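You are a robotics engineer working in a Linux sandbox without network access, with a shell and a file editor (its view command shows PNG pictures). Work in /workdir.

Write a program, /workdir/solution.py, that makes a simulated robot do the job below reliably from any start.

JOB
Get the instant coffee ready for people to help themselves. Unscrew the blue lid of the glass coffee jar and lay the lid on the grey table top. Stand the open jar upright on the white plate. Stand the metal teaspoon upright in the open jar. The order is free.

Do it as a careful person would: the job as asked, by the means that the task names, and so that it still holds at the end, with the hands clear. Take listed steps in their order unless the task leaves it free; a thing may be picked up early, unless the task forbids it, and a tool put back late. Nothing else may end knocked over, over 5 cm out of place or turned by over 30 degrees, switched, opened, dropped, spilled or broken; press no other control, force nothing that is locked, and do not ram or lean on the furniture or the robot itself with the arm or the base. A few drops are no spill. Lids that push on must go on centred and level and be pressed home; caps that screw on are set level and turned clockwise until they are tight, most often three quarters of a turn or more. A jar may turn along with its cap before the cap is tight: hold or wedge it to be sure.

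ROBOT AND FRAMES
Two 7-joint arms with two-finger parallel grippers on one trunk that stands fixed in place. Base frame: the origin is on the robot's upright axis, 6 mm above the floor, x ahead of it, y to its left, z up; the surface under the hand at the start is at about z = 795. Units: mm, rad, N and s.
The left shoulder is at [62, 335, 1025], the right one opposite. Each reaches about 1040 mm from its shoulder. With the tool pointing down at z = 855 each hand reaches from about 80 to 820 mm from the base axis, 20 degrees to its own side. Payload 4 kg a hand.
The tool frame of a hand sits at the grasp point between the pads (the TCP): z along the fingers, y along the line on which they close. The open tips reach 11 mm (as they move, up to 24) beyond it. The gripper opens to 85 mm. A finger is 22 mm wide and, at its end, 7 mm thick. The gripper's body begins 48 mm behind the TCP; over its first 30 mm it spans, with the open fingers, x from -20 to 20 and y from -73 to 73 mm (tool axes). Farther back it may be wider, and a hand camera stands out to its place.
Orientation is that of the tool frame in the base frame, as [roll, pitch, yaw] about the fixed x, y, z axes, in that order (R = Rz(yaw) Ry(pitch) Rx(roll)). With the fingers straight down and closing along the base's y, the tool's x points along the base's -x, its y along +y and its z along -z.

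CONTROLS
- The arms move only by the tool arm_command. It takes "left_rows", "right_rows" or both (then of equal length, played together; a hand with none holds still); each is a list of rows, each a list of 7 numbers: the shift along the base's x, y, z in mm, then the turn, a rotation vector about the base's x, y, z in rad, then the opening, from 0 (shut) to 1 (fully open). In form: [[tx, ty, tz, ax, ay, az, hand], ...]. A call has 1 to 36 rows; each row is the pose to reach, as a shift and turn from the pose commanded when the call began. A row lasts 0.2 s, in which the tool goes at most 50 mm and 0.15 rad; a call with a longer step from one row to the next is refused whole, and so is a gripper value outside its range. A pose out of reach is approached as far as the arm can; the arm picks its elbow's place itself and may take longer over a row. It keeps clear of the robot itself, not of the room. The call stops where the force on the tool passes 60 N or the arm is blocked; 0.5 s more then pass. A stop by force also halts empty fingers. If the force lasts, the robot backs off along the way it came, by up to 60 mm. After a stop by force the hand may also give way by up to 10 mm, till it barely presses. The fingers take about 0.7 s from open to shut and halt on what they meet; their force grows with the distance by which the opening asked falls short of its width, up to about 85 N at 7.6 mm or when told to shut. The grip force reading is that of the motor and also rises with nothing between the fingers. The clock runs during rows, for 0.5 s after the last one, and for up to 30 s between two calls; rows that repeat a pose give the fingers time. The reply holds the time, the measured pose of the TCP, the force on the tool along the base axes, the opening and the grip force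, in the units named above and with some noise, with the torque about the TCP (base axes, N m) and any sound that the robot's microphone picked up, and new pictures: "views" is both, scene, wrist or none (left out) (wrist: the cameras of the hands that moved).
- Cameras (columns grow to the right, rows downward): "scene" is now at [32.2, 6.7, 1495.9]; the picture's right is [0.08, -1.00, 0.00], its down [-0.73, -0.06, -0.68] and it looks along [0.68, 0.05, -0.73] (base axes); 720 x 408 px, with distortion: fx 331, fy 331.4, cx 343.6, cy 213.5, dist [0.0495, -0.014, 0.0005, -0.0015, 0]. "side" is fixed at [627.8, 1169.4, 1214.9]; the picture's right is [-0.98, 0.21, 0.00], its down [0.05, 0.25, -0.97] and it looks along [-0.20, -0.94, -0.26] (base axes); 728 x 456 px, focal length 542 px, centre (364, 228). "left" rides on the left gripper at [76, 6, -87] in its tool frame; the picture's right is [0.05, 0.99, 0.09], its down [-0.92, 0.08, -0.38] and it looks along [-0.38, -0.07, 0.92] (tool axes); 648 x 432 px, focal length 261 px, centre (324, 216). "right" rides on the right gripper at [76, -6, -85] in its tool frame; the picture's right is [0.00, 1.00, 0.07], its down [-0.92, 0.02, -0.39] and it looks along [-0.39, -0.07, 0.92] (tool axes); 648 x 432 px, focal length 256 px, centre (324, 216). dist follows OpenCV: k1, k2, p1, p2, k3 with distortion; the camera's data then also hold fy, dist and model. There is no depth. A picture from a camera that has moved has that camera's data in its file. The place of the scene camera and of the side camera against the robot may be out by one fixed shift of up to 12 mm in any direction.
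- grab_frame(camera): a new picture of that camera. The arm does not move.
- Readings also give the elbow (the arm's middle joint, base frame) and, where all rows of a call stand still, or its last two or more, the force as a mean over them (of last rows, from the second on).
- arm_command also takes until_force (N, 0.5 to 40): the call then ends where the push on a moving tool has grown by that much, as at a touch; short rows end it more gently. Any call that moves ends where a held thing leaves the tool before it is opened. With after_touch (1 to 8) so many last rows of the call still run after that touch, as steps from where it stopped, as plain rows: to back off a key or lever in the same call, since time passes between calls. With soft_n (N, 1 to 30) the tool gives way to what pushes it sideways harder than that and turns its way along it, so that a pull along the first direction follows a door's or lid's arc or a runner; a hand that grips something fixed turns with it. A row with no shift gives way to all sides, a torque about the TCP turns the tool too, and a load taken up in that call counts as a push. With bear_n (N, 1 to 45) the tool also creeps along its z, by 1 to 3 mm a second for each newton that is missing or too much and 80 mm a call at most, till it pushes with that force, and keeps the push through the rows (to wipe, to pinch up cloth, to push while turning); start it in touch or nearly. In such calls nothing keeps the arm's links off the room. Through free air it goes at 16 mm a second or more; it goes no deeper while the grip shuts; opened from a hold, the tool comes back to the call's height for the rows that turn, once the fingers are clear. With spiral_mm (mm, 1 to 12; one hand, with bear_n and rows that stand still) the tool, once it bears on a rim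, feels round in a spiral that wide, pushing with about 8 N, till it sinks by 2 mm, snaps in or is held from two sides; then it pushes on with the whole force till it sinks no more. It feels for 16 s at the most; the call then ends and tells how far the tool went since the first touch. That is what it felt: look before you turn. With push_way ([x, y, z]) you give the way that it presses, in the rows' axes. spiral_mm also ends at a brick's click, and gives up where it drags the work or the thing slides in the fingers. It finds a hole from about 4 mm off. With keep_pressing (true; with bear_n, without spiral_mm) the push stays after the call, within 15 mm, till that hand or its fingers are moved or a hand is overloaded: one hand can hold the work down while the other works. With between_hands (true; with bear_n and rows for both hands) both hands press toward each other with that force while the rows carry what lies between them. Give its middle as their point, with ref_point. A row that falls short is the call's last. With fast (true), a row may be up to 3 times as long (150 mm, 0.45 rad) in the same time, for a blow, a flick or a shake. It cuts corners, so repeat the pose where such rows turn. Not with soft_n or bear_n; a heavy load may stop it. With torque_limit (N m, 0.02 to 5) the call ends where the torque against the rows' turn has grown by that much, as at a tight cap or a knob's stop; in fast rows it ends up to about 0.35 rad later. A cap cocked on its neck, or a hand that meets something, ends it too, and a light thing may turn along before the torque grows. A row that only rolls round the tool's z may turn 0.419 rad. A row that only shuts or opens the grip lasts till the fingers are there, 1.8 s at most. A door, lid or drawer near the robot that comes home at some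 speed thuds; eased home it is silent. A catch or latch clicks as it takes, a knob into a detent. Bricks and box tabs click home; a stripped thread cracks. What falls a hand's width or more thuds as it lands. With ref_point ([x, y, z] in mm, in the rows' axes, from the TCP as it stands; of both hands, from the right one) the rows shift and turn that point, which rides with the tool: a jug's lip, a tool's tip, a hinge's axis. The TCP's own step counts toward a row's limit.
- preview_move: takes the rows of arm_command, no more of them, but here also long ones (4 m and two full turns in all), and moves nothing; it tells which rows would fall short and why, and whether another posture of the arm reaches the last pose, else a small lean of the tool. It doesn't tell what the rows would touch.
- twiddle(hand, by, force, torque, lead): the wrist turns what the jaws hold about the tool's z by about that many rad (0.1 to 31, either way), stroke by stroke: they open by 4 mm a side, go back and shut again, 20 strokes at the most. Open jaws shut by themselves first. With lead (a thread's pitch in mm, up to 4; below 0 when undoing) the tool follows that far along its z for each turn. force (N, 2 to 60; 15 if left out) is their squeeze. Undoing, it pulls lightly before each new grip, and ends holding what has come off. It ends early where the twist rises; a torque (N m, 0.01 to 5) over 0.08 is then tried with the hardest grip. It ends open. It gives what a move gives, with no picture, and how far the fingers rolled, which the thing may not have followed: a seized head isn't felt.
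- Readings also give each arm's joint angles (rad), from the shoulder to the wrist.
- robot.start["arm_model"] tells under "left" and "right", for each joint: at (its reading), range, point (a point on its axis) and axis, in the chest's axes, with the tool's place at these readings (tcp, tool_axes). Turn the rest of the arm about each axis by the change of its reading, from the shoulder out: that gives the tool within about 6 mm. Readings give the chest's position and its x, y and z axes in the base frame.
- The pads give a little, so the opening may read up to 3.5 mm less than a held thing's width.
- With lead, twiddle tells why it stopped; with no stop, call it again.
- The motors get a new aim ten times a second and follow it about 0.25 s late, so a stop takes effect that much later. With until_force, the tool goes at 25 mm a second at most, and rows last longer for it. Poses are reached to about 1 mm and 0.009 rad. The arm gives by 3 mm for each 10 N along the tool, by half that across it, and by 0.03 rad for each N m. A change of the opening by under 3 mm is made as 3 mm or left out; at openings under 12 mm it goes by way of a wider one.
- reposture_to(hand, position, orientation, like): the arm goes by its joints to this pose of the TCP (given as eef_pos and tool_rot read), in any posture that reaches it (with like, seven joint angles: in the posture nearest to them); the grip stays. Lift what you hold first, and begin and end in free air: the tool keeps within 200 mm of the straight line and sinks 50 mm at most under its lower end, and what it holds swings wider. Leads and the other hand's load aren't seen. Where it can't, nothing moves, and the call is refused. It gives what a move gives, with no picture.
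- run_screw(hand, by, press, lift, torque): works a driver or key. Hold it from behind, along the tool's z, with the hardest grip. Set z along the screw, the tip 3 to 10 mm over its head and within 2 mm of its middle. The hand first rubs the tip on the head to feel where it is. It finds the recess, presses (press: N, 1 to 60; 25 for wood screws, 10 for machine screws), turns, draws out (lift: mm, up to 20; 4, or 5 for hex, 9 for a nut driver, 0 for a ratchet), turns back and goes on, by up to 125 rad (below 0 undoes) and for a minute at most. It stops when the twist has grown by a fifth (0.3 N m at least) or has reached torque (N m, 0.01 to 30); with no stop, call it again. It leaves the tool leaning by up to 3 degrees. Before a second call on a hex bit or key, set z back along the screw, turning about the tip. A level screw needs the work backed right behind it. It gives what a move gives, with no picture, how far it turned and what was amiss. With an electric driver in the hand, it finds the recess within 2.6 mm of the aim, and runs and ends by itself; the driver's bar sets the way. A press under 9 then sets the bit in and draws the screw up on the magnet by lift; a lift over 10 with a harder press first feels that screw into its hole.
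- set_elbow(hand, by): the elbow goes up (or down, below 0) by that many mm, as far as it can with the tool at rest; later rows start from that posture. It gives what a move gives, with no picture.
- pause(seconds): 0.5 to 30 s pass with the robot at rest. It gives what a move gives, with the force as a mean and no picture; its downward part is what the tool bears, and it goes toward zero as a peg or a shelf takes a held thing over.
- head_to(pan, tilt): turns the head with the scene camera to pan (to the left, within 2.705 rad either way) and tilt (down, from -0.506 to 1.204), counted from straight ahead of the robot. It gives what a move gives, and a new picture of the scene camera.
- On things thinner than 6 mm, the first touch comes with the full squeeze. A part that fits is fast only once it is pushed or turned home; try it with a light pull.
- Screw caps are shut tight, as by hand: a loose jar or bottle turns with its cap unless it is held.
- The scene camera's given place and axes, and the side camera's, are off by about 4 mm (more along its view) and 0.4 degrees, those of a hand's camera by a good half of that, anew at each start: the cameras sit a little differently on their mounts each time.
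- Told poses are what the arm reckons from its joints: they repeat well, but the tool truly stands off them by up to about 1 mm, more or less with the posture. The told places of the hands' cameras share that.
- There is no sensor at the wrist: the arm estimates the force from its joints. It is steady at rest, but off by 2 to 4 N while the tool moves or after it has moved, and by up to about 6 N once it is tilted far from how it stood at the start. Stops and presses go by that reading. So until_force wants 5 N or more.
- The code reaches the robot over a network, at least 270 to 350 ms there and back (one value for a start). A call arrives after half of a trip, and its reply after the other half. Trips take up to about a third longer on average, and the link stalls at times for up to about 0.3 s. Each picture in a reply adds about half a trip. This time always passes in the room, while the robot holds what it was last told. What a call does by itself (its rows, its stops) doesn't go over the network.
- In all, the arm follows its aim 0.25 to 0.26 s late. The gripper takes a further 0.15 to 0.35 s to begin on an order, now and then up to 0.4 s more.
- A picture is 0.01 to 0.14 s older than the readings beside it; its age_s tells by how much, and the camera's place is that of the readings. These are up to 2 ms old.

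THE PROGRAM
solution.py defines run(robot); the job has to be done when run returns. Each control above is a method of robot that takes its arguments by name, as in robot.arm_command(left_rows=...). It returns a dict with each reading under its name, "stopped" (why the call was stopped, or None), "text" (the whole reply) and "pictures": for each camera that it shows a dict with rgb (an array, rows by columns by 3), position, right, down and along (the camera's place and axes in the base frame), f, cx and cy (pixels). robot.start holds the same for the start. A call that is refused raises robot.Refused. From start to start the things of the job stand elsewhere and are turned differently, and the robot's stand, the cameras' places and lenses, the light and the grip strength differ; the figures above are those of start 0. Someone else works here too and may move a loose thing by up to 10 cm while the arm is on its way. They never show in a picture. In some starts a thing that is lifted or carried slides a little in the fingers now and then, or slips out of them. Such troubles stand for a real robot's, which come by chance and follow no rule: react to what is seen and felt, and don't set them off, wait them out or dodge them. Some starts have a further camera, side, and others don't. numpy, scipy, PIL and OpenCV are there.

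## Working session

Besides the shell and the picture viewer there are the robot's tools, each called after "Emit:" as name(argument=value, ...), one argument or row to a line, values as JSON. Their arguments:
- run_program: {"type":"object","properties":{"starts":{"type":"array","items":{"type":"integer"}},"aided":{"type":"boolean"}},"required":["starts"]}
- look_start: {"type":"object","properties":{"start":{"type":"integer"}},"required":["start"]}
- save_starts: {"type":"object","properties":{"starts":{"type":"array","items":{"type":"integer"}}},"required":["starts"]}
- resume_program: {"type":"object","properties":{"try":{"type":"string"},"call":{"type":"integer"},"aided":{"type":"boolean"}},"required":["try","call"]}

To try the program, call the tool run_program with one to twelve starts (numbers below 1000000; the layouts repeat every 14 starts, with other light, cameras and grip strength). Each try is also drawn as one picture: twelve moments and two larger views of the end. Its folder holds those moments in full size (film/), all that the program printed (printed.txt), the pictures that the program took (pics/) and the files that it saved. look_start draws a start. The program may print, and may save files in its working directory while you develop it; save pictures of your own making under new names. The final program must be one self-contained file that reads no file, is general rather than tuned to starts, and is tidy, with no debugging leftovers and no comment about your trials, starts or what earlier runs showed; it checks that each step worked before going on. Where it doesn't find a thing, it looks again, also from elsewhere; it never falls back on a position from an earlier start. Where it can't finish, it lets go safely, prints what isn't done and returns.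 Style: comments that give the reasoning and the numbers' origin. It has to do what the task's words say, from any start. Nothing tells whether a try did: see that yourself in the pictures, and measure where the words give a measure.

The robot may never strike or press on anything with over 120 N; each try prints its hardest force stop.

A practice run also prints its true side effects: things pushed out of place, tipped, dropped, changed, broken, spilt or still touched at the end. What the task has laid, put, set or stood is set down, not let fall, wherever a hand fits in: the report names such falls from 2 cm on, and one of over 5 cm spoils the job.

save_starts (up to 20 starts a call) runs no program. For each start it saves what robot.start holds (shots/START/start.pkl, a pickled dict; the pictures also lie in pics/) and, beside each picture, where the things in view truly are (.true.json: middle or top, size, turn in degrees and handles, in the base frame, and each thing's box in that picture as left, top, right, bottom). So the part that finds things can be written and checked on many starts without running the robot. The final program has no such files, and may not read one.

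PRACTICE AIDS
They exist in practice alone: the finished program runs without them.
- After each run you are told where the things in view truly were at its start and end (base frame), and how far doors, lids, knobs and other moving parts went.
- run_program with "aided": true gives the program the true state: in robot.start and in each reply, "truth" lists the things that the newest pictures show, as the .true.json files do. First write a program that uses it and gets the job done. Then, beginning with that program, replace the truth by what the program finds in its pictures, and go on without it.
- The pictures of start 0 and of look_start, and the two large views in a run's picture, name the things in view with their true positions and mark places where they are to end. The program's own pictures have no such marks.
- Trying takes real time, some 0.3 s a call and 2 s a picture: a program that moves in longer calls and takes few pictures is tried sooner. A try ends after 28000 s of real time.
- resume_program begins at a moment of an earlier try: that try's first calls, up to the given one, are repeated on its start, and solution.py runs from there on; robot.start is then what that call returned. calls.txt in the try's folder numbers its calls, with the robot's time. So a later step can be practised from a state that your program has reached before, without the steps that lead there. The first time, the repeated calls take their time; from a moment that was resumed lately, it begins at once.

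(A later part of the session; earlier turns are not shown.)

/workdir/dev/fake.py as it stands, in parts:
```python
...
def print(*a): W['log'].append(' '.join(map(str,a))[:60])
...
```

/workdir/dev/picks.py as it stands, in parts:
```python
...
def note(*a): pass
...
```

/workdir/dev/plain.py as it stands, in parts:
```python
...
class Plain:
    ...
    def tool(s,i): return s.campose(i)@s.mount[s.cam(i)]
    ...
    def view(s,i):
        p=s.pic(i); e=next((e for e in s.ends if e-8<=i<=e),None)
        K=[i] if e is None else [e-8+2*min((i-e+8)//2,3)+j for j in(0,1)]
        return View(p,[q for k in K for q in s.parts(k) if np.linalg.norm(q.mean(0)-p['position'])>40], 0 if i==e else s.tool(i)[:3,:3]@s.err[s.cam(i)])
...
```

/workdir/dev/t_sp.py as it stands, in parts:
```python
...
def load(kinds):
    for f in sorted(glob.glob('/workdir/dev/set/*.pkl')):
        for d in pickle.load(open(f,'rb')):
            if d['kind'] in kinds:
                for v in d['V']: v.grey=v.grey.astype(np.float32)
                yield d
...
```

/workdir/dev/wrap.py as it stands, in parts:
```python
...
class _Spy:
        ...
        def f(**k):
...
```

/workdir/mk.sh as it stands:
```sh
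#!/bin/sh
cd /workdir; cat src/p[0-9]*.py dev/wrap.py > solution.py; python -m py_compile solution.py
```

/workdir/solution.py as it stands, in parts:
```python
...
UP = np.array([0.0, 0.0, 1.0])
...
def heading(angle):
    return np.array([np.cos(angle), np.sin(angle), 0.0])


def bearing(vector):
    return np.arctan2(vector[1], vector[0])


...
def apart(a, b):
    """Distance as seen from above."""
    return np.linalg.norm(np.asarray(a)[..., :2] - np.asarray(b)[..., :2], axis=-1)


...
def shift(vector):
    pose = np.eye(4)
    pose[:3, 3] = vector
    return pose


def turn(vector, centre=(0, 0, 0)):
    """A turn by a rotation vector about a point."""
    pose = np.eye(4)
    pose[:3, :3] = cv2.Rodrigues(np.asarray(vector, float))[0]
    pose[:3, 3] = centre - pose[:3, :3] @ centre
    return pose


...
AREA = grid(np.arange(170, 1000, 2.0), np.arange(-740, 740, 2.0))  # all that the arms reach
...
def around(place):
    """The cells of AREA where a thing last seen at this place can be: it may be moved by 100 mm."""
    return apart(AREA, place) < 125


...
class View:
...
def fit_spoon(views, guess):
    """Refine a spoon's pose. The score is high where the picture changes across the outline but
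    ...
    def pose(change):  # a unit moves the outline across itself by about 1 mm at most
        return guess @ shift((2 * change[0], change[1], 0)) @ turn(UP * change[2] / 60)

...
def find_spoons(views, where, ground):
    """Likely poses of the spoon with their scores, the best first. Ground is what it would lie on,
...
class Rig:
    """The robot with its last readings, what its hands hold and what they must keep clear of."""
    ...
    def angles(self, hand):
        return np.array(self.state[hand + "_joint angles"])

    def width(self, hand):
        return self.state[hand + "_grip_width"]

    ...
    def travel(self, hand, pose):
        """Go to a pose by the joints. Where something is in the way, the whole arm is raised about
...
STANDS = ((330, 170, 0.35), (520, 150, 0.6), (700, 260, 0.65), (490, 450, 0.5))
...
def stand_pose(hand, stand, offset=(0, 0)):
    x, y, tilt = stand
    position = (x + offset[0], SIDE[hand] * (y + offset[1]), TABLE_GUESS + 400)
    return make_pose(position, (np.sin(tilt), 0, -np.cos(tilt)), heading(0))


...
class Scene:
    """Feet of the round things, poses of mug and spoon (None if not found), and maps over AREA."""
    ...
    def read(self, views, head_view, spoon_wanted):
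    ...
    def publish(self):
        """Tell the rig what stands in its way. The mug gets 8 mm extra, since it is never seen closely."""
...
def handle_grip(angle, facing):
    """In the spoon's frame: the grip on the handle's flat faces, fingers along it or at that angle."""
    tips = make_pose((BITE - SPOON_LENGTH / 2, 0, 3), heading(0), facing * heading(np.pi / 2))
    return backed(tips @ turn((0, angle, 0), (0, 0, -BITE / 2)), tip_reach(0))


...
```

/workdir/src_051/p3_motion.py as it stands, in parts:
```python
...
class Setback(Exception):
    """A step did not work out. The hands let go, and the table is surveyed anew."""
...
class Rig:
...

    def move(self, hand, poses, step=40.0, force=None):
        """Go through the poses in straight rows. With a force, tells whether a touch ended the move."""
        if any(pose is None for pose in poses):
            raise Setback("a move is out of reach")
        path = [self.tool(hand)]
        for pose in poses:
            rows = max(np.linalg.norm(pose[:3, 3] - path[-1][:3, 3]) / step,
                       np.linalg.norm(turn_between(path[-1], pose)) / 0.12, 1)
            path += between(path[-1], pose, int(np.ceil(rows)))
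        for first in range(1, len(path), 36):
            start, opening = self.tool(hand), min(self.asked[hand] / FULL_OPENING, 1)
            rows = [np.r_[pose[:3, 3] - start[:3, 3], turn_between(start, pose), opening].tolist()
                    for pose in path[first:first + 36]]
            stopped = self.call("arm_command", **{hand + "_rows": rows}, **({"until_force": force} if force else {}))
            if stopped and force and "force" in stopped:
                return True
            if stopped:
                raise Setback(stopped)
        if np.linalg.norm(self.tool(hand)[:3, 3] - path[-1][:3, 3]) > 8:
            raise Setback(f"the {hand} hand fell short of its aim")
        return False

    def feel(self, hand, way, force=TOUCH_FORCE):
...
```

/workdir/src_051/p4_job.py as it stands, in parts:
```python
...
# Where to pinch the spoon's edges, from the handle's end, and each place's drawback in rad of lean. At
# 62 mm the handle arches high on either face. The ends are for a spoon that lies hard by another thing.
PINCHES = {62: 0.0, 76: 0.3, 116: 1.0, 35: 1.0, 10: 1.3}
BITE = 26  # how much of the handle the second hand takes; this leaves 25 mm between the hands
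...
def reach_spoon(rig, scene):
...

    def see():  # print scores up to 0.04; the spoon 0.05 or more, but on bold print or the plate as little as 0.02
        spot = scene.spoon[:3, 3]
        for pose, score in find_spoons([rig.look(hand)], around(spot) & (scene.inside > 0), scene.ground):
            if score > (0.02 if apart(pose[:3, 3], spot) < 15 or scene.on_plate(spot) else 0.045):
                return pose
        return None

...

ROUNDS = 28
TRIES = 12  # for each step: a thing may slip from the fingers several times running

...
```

View /tmp/a.png

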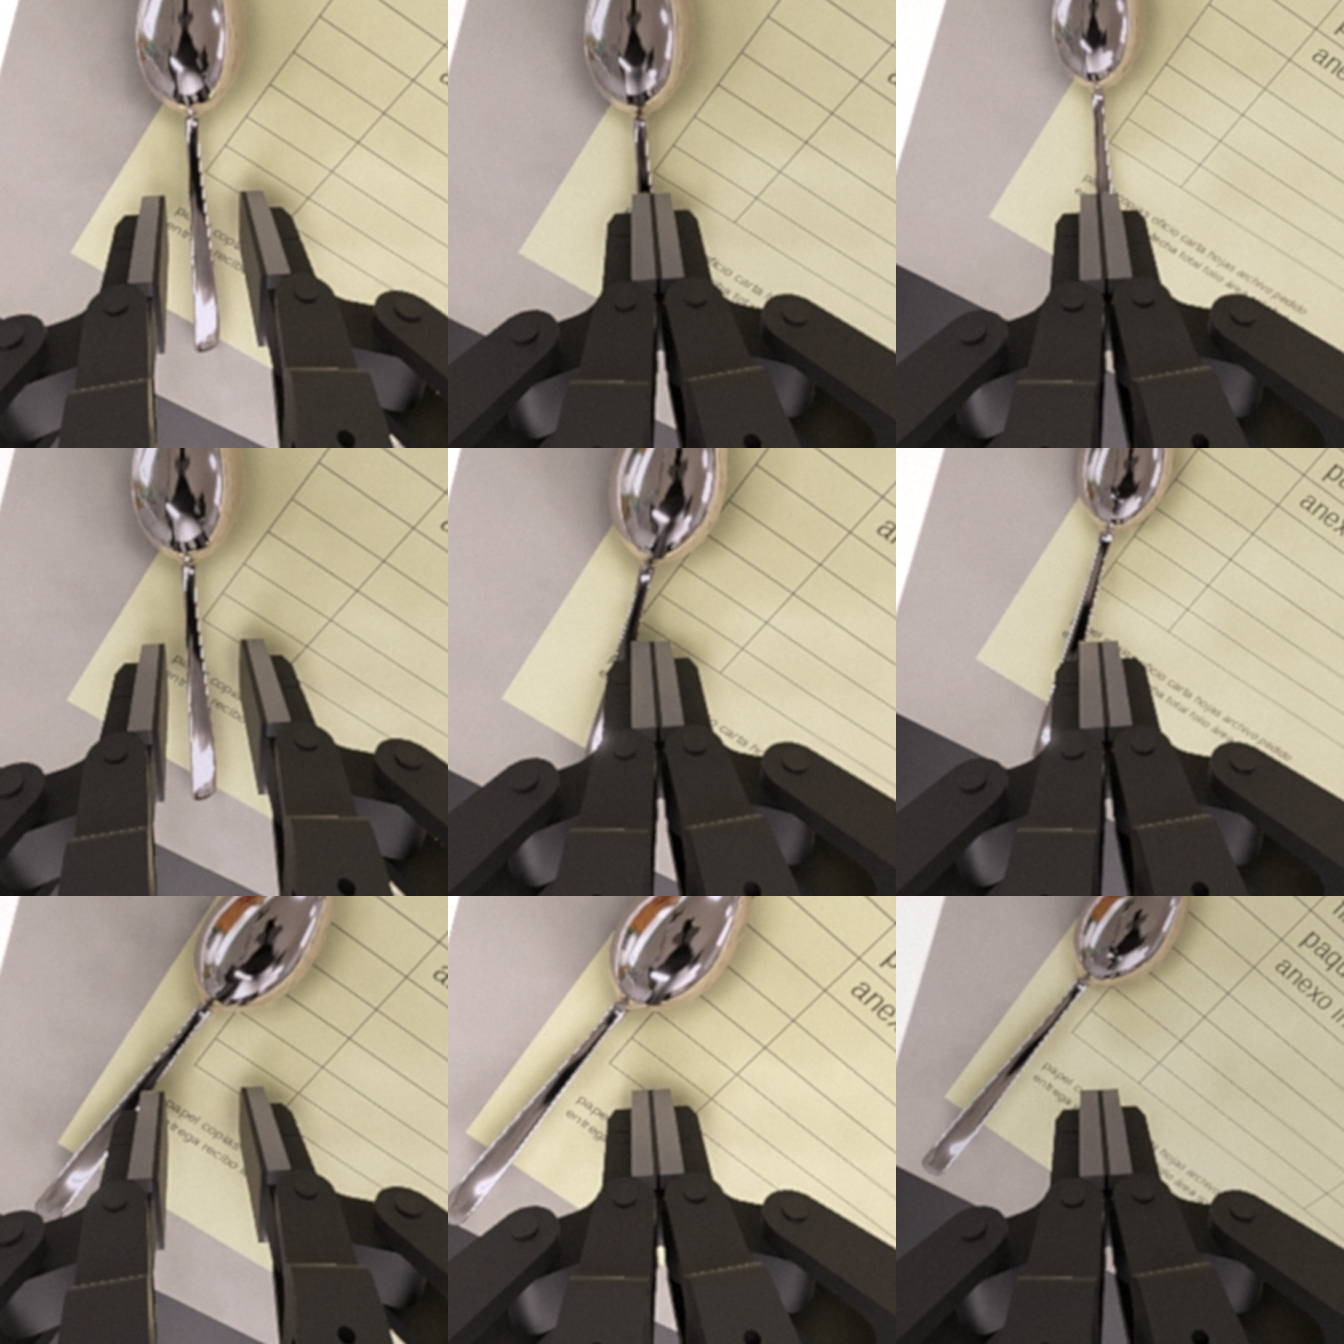

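```bash
cd /workdir && cat > /tmp/r.py <<'E'
exec(open('/workdir/dev/plain.py').read())
FLIP=turn(np.pi*heading(0),7*UP)
for name,z,L in (('053_start107',789,((22,601,-224),(32,527,-36),(62,569,29),(75,570,32),(85,258,212),(105,258,219),(125,256,219),(135,554,13))),):
    P=Plain(name)
    for i,x,y in L:
        v=P.view(i); f=find_spoons([v],around(np.array([x,y])),AREA+z*UP)
        p=min(f,key=lambda a:apart(a[0][:3,3],(x,y)))
        a=fit_spoon([v],p[0]); b=fit_spoon([v],fit_spoon([v],p[0]@FLIP)[0])
        print(i,p[0][:2,3],round(np.degrees(bearing(p[0][:,0]))),'%.3f'%p[1],'up %.3f down %.3f'%(a[1],b[1]),b[0][:2,3],[round(float(s),3) for _,s in f[:3]])
E
python /tmp/r.py
cat > dev/t_short.py <<'E'

def _real_run(robot):
    rig = Rig(robot); scene = Scene(rig)
    scene.table = 789.0; scene.jar = np.array([642.5, 331.5, 795]); scene.plate = np.array([648, 328, 789.]); scene.lid = np.array([587, -319, 789.]); scene.mug = shift((675, -417, 789)); scene.publish()
    rig.loads['left'] = ('spoon', np.linalg.inv(handle_grip(0.1, 1))); rig.asked['left'] = 0
    note(rig.angles('left'), rig.angles('right'), rig.tool('right'), rig.width('left'))
    rig.travel('right', stand_pose('right', STANDS[-1]))
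E
./mk.sh && cat dev/t_short.py >> solution.py; sed -n '274,290p' runs/053_start107/calls.txt
```

```text
22 [ 600.8 -224.6] 165 0.106 up 0.186 down 0.148 [ 595.1 -223. ] [0.106, 0.023, 0.014]
32 [525.8 -37.1] -115 0.087 up 0.174 down 0.128 [526.8 -36.8] [0.087, 0.023, 0.016]
62 [576.6  34.1] -101 0.027 up 0.107 down 0.105 [571.8  28.2] [0.027, 0.014, 0.013]
75 [576.8  32.4] -101 0.029 up 0.105 down 0.110 [572.2  28.7] [0.029, 0.014, 0.014]
85 [255.5 210. ] 28 0.048 up 0.114 down 0.123 [259.1 214.3] [0.048, 0.011, 0.008]
105 [258.3 216.4] 33 0.070 up 0.130 down 0.132 [253.7 215.2] [0.07, 0.01, 0.009]
125 [259.8 219.9] 27 0.044 up 0.106 down 0.107 [256.8 219.2] [0.044, 0.014, 0.006]
135 [553.5  16.8] -97 0.068 up 0.124 down 0.098 [552.3  10.9] [0.068, 0.028, 0.017]
274 734.3 s grab_frame
275 751.5 s reposture_to
276 754.1 s reposture_to
277 758.0 s reposture_to
278 758.3 s grab_frame
279 764.1 s arm_command
280 765.6 s arm_command
281 767.4 s arm_command
282 771.1 s arm_command
283 772.2 s arm_command
284 773.9 s arm_command
285 775.6 s arm_command
286 777.6 s arm_command
287 781.2 s reposture_to
288 783.6 s reposture_to
289 785.9 s arm_command
290 789.1 s reposture_to
```

```bash
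cd /workdir && sed -n '226,260p' runs/053_start107/calls.txt | tr '\n' ';'
```

```text
226 617.2 s reposture_to;227 617.6 s grab_frame;228 618.1 s grab_frame;229 618.9 s grab_frame;230 637.5 s reposture_to;231 640.8 s reposture_to;232 643.7 s reposture_to;233 644.0 s grab_frame;234 650.3 s arm_command;235 651.4 s reposture_to;236 652.9 s arm_command;237 654.7 s arm_command;238 658.3 s arm_command;239 659.3 s arm_command;240 661.3 s arm_command;241 663.2 s arm_command;242 668.4 s reposture_to;243 670.3 s arm_command;244 673.3 s reposture_to;245 675.1 s arm_command;246 677.7 s arm_command;247 680.0 s arm_command;248 682.5 s arm_command;249 684.5 s arm_command;250 690.5 s reposture_to;251 692.5 s arm_command;252 696.1 s reposture_to;253 697.6 s reposture_to;254 701.0 s reposture_to;255 702.6 s arm_command;256 705.8 s reposture_to;257 707.9 s arm_command;258 711.1 s reposture_to;259 714.4 s reposture_to;260 714.7 s grab_frame;
```

Emit:
resume_program(
  try="053_start107",
  call=249,
  aided=true,
)

```text
start 107: the program crashed; ended at 685 s after 0 calls; force stops 0; side effects: spoon is still touched; picture: runs/055_start107/film.png
truly, at the start (base frame, mm): coffee jar middle [632.0, -65.0, 872.0], turned -165.0 degrees; sorting table top top [454.0, -9.0, 790.0], turned -91.0 degrees; side plate middle [646.0, 331.0, 800.0], turned -25.0 degrees; teaspoon middle [601.0, -222.0, 797.0], turned 165.0 degrees; requisition form middle [336.0, 123.0, 790.0], its own corners [[206.0, 242.0, 790.0], [188.0, 27.0, 790.0], [466.0, 4.0, 790.0], [484.0, 219.0, 790.0]], 100% lying open; lid middle [632.0, -65.0, 944.0], turned -85.0 degrees; circular middle [340.0, 393.0, 790.0], its own corners [[196.0, 496.0, 790.0], [204.0, 280.0, 790.0], [483.0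, 290.0, 790.0], [475.0, 506.0, 790.0]], 100% lying open; original contract middle [405.0, -151.0, 792.0], turned -97.0 degrees
truly, at the end (base frame, mm): coffee jar middle [643.0, 333.0, 878.0], turned -144.0 degrees; sorting table top top [454.0, -9.0, 790.0], turned -91.0 degrees; side plate middle [646.0, 331.0, 800.0], turned -25.0 degrees; teaspoon middle [497.0, 0.0, 876.0], turned -93.0 degrees; original contract middle [405.0, -151.0, 792.0], turned -97.0 degrees; requisition form middle [336.0, 123.0, 790.0], its own corners [[206.0, 242.0, 790.0], [188.0, 27.0, 790.0], [466.0, 4.0, 790.0], [484.0, 219.0, 790.0]], 100% lying open; lid middle [588.0, -318.0, 803.0], turned -39.0 degrees; mug middle [665.0, -424.0, 838.0], turned -136.0 degrees; circular middle [340.0, 393.0, 790.0], its own corners [[196.0, 496.0, 790.0], [204.0, 280.0, 790.0], [483.0, 290.0, 790.0], [475.0, 506.0, 790.0]], 100% lying open; blank paper block middle [378.0, -471.0, 805.0], turned -89.0 degrees
calls 0 real 0 cpu 0
Traceback (most recent call last):
  File "solution.py", line 1849, in run
    try: _real_run(spy)
         ~~~~~~~~~^^^^^
  File "solution.py", line 1857, in _real_run
    note(rig.angles('left'), rig.angles('right'), rig.tool('right'), rig.width('left'))
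    ~~~~^^^^^^^^^^^^^^^^^^^^^^^^^^^^^^^^^^^^^^^^^^^^^^^^^^^^^^^^^^^^^^^^^^^^^^^^^^^^^^^
  File "solution.py", line 1821, in note
    if a[0] == 'survey': a = ('SURVEY z', a[1].table, *[_err(a[1], n) + ';' for n in ('jar', 'lid', 'plate', 'spoon', 'mug')])
       ^^^^^^^^^^^^^^^^
ValueError: The truth value of an array with more than one element is ambiguous. Use a.any() or a.all()
```

```bash
cd /workdir && cp dev/final_051.py solution.py; d=$(ls -d runs/* | tail -1); echo $d; cut -c1-400 $d/log.txt; python - <<E
import pickle
for r in pickle.load(open('$d/rec.pkl','rb'))[1:]:
    print(r[0],str(r[1])[:400]); print((r[2]['text'] if isinstance(r[2],dict) else r[2])[:700])
E
```

```text
runs/055_start107
```

```bash
cd /workdir && sed -i "s/note(rig.angles/note('at', rig.angles/" dev/t_short.py && ./mk.sh && cat dev/t_short.py >> solution.py
```

```text
(no output)
```

Emit:
resume_program(
  try="053_start107",
  call=249,
  aided=true,
)

```text
start 107: the program ran to its end; ended at 691 s after 1 calls; force stops 0; side effects: spoon is still touched; picture: runs/056_start107/film.png
truly, at the start (base frame, mm): coffee jar middle [632.0, -65.0, 872.0], turned -165.0 degrees; sorting table top top [454.0, -9.0, 790.0], turned -91.0 degrees; side plate middle [646.0, 331.0, 800.0], turned -25.0 degrees; teaspoon middle [601.0, -222.0, 797.0], turned 165.0 degrees; requisition form middle [336.0, 123.0, 790.0], its own corners [[206.0, 242.0, 790.0], [188.0, 27.0, 790.0], [466.0, 4.0, 790.0], [484.0, 219.0, 790.0]], 100% lying open; lid middle [632.0, -65.0, 944.0], turned -85.0 degrees; circular middle [340.0, 393.0, 790.0], its own corners [[196.0, 496.0, 790.0], [204.0, 280.0, 790.0], [483.0, 290.0, 790.0], [475.0, 506.0, 790.0]], 100% lying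 open; original contract middle [405.0, -151.0, 792.0], turned -97.0 degrees
truly, at the end (base frame, mm): coffee jar middle [643.0, 333.0, 878.0], turned -144.0 degrees; sorting table top top [454.0, -9.0, 790.0], turned -91.0 degrees; side plate middle [646.0, 331.0, 800.0], turned -25.0 degrees; teaspoon middle [497.0, 0.0, 876.0], turned -93.0 degrees; requisition form middle [336.0, 123.0, 790.0], its own corners [[206.0, 242.0, 790.0], [188.0, 27.0, 790.0], [466.0, 4.0, 790.0], [484.0, 219.0, 790.0]], 100% lying open; original contract middle [405.0, -151.0, 792.0], turned -97.0 degrees; lid middle [588.0, -318.0, 803.0], turned -39.0 degrees; blank paper block middle [378.0, -471.0, 805.0], turned -89.0 degrees; circular middle [340.0, 393.0, 790.0], its own corners [[196.0, 496.0, 790.0], [204.0, 280.0, 790.0], [483.0, 290.0, 790.0], [475.0, 506.0, 790.0]], 100% lying open; mug middle [665.0, -424.0, 838.0], turned -136.0 degrees
calls 1 real 9 cpu 0
```

```bash
cd /workdir && cp dev/final_051.py solution.py; d=$(ls -d runs/* | tail -1); echo $d; cut -c1-400 $d/log.txt; python - <<E
import pickle
for r in pickle.load(open('$d/rec.pkl','rb'))[1:]:
    print(r[0],str(r[1])[:400]); print((r[2]['text'] if isinstance(r[2],dict) else r[2])[:400])
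E
```

```text
runs/056_start107
at [ 0.1  0.6 -0.1  1.8 -1.   0.9  0.5] [ 0.   0.5  0.   1.8 -0.9  1.1  2.1] [[  0.    1.    0.  501.3]
 [  0.7  -0.    0.7 -88.4]
 [  0.7   0.   -0.7 984. ]
 [  0.    0.    0.    1. ]] 2.90
#1 t690 travel R [ 490.5 -448.6 1194.9] F [ 2.4  2.9 -1.4] w 40.00 0.20 q [-0.2 -0.   0.1  1.5 -0.2  1.2  0.4] 
reposture_to {'hand': 'right', 'position': [490.4401591842179, -448.7448475448191, 1194.961740133987], 'like': [-0.4023825670235167, -0.017874407902684797, -0.0, 1.5209507254199255, -0.20446506986397373, 1.1801988171036109, 0.43611892198842217], 'orientation': [-3.141562616030697, -0.49998360512772266, -0.0002137722624413474]}
time_s: 690.5
left_eef_pos: [500.2, 45.7, 935.5]
left_tool_rot: [2.373, 0.0, -0.002]
left_ft_force: [4.0, 1.2, 0.0]
left_moment: [-0.14, -0.02, -0.37]
left_grip_width: 2.9
left_grasp_force: 91.7
left_joint angles: [0.099, 0.565, -0.077, 1.796, -0.972, 0.915, 0.511]
left_elbow: [284.1, 312.8, 1380.1]
right_eef_pos: [490.5, -448.6, 1194.9]
right_tool_rot: [3.138, -0.496, 0.005]
right_ft_force: [2.4,
```

```bash
cd /workdir && sed -i "s/    rig.travel('right', stand_pose.*/    note('aim', backed(rig.tool('right'), 100)); rig.move('right', [backed(rig.tool('right'), 100)], 20.0)/" dev/t_short.py && ./mk.sh && cat dev/t_short.py >> solution.py
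```

```text
(no output)
```

Emit:
resume_program(
  try="053_start107",
  call=248,
  aided=true,
)

```text
start 107: the program crashed; ended at 685 s after 1 calls; force stops 0; side effects: spoon is still touched; picture: runs/057_start107/film.png
truly, at the start (base frame, mm): coffee jar middle [632.0, -65.0, 872.0], turned -165.0 degrees; sorting table top top [454.0, -9.0, 790.0], turned -91.0 degrees; side plate middle [646.0, 331.0, 800.0], turned -25.0 degrees; teaspoon middle [601.0, -222.0, 797.0], turned 165.0 degrees; requisition form middle [336.0, 123.0, 790.0], its own corners [[206.0, 242.0, 790.0], [188.0, 27.0, 790.0], [466.0, 4.0, 790.0], [484.0, 219.0, 790.0]], 100% lying open; lid middle [632.0, -65.0, 944.0], turned -85.0 degrees; circular middle [340.0, 393.0, 790.0], its own corners [[196.0, 496.0, 790.0], [204.0, 280.0, 790.0], [483.0, 290.0, 790.0], [475.0, 506.0, 790.0]], 100% lying open; original contract middle [405.0, -151.0, 792.0], turned -97.0 degrees
truly, at the end (base frame, mm): coffee jar middle [643.0, 333.0, 878.0], turned -144.0 degrees; sorting table top top [454.0, -9.0, 790.0], turned -91.0 degrees; side plate middle [646.0, 331.0, 800.0], turned -25.0 degrees; teaspoon middle [497.0, 0.0, 876.0], turned -93.0 degrees; original contract middle [405.0, -151.0, 792.0], turned -97.0 degrees; requisition form middle [336.0, 123.0, 790.0], its own corners [[206.0, 242.0, 790.0], [188.0, 27.0, 790.0], [466.0, 4.0, 790.0], [484.0, 219.0, 790.0]], 100% lying open; lid middle [588.0, -318.0, 803.0], turned -39.0 degrees; mug middle [665.0, -424.0, 838.0], turned -136.0 degrees; circular middle [340.0, 393.0, 790.0], its own corners [[196.0, 496.0, 790.0], [204.0, 280.0, 790.0], [483.0, 290.0, 790.0], [475.0, 506.0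, 790.0]], 100% lying open; blank paper block middle [378.0, -471.0, 805.0], turned -89.0 degrees
calls 1 real 4 cpu 0
Traceback (most recent call last):
  File "solution.py", line 1849, in run
    try: _real_run(spy)
         ~~~~~~~~~^^^^^
  File "solution.py", line 1858, in _real_run
    note('aim', backed(rig.tool('right'), 100)); rig.move('right', [backed(rig.tool('right'), 100)], 20.0)
                                                 ~~~~~~~~^^^^^^^^^^^^^^^^^^^^^^^^^^^^^^^^^^^^^^^^^^^^^^^^^
  File "solution.py", line 802, in move
    raise Setback(f"the {hand} hand fell short of its aim")
<run_path>.Setback: the right hand fell short of its aim
```

```bash
cd /workdir && cp dev/final_051.py solution.py; d=$(ls -d runs/* | tail -1); echo $d; cut -c1-400 $d/log.txt; cat runs/053_start107/printed.txt | head -14;  sed -n '190,226p' runs/053_start107/calls.txt | tr '\n' ';'; cat dev/seq.py
```

```text
runs/057_start107
at [ 0.1  0.6 -0.1  1.8 -1.   0.9  0.5] [ 0.2  0.6 -0.1  1.8 -1.1  0.9  2.2] [[  0.    1.   -0.  496.7]
 [  0.7  -0.    0.7  -5.3]
 [  0.7  -0.   -0.7 902.1]
 [  0.    0.    0.    1. ]] 2.90
aim [[  0.    1.   -0.  498.2]
 [  0.7  -0.    0.7 -76.8]
 [  0.7  -0.   -0.7 972. ]
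 [  0.    0.    0.    1. ]]
#1 t684 move R [500.5 -82.6 978.5] F [ 0.6  0.9 -3.4] w 40.00 0.40 q [ 0.1  0.5  0.   1.8 -1.   1.1  2.1] 
Setback: stopped (right hand): the held thing left the tool; the commanded pose is now the measured one
Setback: stopped (right hand): the held thing left the tool; the commanded pose is now the measured one
Setback: stopped in row 5 (right hand): the held thing left the tool; the commanded pose is now the measured one
Setback: stopped in row 5 (right hand): the held thing left the tool; the commanded pose is now the measured one
Setback: the spoon is not where it was
Setback: the spoon is not where it was
Setback: the spoon is not where it was
Setback: the spoon is not where it was
Setback: the spoon was not picked up
Setback: the right hand fell short of its aim
Setback: stopped (left hand): the held thing left the tool; the commanded pose is now the measured one
Setback: the fingers missed the spoon
Setback: the fingers missed the spoon
Setback: the fingers missed the spoon
190 517.3 s grab_frame;191 517.9 s grab_frame;192 520.5 s reposture_to;193 522.9 s reposture_to;194 523.2 s grab_frame;195 523.6 s grab_frame;196 526.6 s reposture_to;197 529.4 s reposture_to;198 529.7 s grab_frame;199 530.2 s grab_frame;200 530.9 s grab_frame;201 547.7 s reposture_to;202 548.0 s grab_frame;203 554.4 s reposture_to;204 558.3 s reposture_to;205 558.6 s grab_frame;206 570.4 s reposture_to;207 570.8 s grab_frame;208 580.0 s reposture_to;209 580.4 s grab_frame;210 586.2 s reposture_to;211 588.8 s reposture_to;212 591.5 s reposture_to;213 594.7 s reposture_to;214 598.7 s reposture_to;215 599.1 s grab_frame;216 599.6 s grab_frame;217 602.1 s reposture_to;218 604.5 s reposture_to;219 604.8 s grab_frame;220 605.3 s grab_frame;221 607.9 s reposture_to;222 610.3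 s reposture_to;223 610.7 s grab_frame;224 611.2 s grab_frame;225 614.3 s reposture_to;226 617.2 s reposture_to;import sys,glob,re
for d in sorted(glob.glob(f'/workdir/runs/{sys.argv[1]}_start*')):
    if len(sys.argv)>2 and d.split('start')[-1] not in sys.argv[2:]: continue
    s=''.join({'reposture_to':'r','grab_frame':'p','arm_command':'a','twiddle':'T','head_to':'h'}.get(l.split()[-1],'?') for l in open(d+'/calls.txt'))
    s=re.sub(r'(?:[ra]*?r[ra]*pp){0}r+pp[ra]+pp[ra]+pp[ra]+ppp',' [S] ',s)
    print(d[-2:],re.sub(r'(.)\1{2,}',lambda m:f'{m[1]}{len(m[0])}',s))
```

```bash
cd /workdir && python - <<'E'
def rep(f,a,b):
    s=open(f).read(); assert s.count(a)==1,(f,a); open(f,'w').write(s.replace(a,b))
f='src/p3_motion.py'
rep(f,'''    def move(self, hand, poses, step=40.0, force=None):
''','''    def move(self, hand, poses, step=40.0, force=None, correcting=False):
''')
rep(f,'''        if np.linalg.norm(self.tool(hand)[:3, 3] - path[-1][:3, 3]) > 8:
            raise Setback(f"the {hand} hand fell short of its aim")
        return False
''','''        if np.linalg.norm(self.tool(hand)[:3, 3] - path[-1][:3, 3]) <= 8:
            return False
        if correcting:
            raise Setback(f"the {hand} hand fell short of its aim")
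        # Rows count from the commanded pose, and the other hand may have pulled the tool off that.
        return self.move(hand, path[-1:], step, force, correcting=True)
''')
f='src/p4_job.py'
rep(f,'''# 62 mm the handle arches high on either face. The ends are for a spoon that lies hard by another thing.
PINCHES = {62: 0.0, 76: 0.3, 116: 1.0, 35: 1.0, 10: 1.3}''','''# 62 mm the handle arches high. The ends are for a spoon that lies on its side, or hard by another thing.
PINCHES = {62: 0.0, 76: 0.3, 116: 0.8, 35: 1.1, 10: 1.3}''')
rep(f,'''apart(pose[:3, 3], spot) < 15 or''','''apart(pose[:3, 3], spot) < 25 or''')
rep(f,'''the spoon 0.05 or more, but on bold print or the plate as little as 0.02''','''the spoon 0.05 or more, but face down, on print or the plate just 0.02''')
rep(f,'''ROUNDS = 28
TRIES = 12 ''','''ROUNDS = 40
TRIES = 20 ''')
E
./fin.sh && cp solution.py dev/final_058.py && cp -r src src_058 && diff dev/final_051.py solution.py
```

```text
1791 solution.py
776c776
<     def move(self, hand, poses, step=40.0, force=None):
---
>     def move(self, hand, poses, step=40.0, force=None, correcting=False):
794c794,796
<         if np.linalg.norm(self.tool(hand)[:3, 3] - path[-1][:3, 3]) > 8:
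---
>         if np.linalg.norm(self.tool(hand)[:3, 3] - path[-1][:3, 3]) <= 8:
>             return False
>         if correcting:
796c798,799
<         return False
---
>         # Rows count from the commanded pose, and the other hand may have pulled the tool off that.
>         return self.move(hand, path[-1:], step, force, correcting=True)
1440,1441c1443,1444
< # 62 mm the handle arches high on either face. The ends are for a spoon that lies hard by another thing.
< PINCHES = {62: 0.0, 76: 0.3, 116: 1.0, 35: 1.0, 10: 1.3}
---
> # 62 mm the handle arches high. The ends are for a spoon that lies on its side, or hard by another thing.
> PINCHES = {62: 0.0, 76: 0.3, 116: 0.8, 35: 1.1, 10: 1.3}
1556c1559
<     def see():  # print scores up to 0.04; the spoon 0.05 or more, but on bold print or the plate as little as 0.02
---
>     def see():  # print scores up to 0.04; the spoon 0.05 or more, but face down, on print or the plate just 0.02
1559c1562
<             if score > (0.02 if apart(pose[:3, 3], spot) < 15 or scene.on_plate(spot) else 0.045):
---
>             if score > (0.02 if apart(pose[:3, 3], spot) < 25 or scene.on_plate(spot) else 0.045):
1712,1713c1715,1716
< ROUNDS = 28
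< TRIES = 12  # for each step: a thing may slip from the fingers several times running
---
> ROUNDS = 40
> TRIES = 20  # for each step: a thing may slip from the fingers several times running
```

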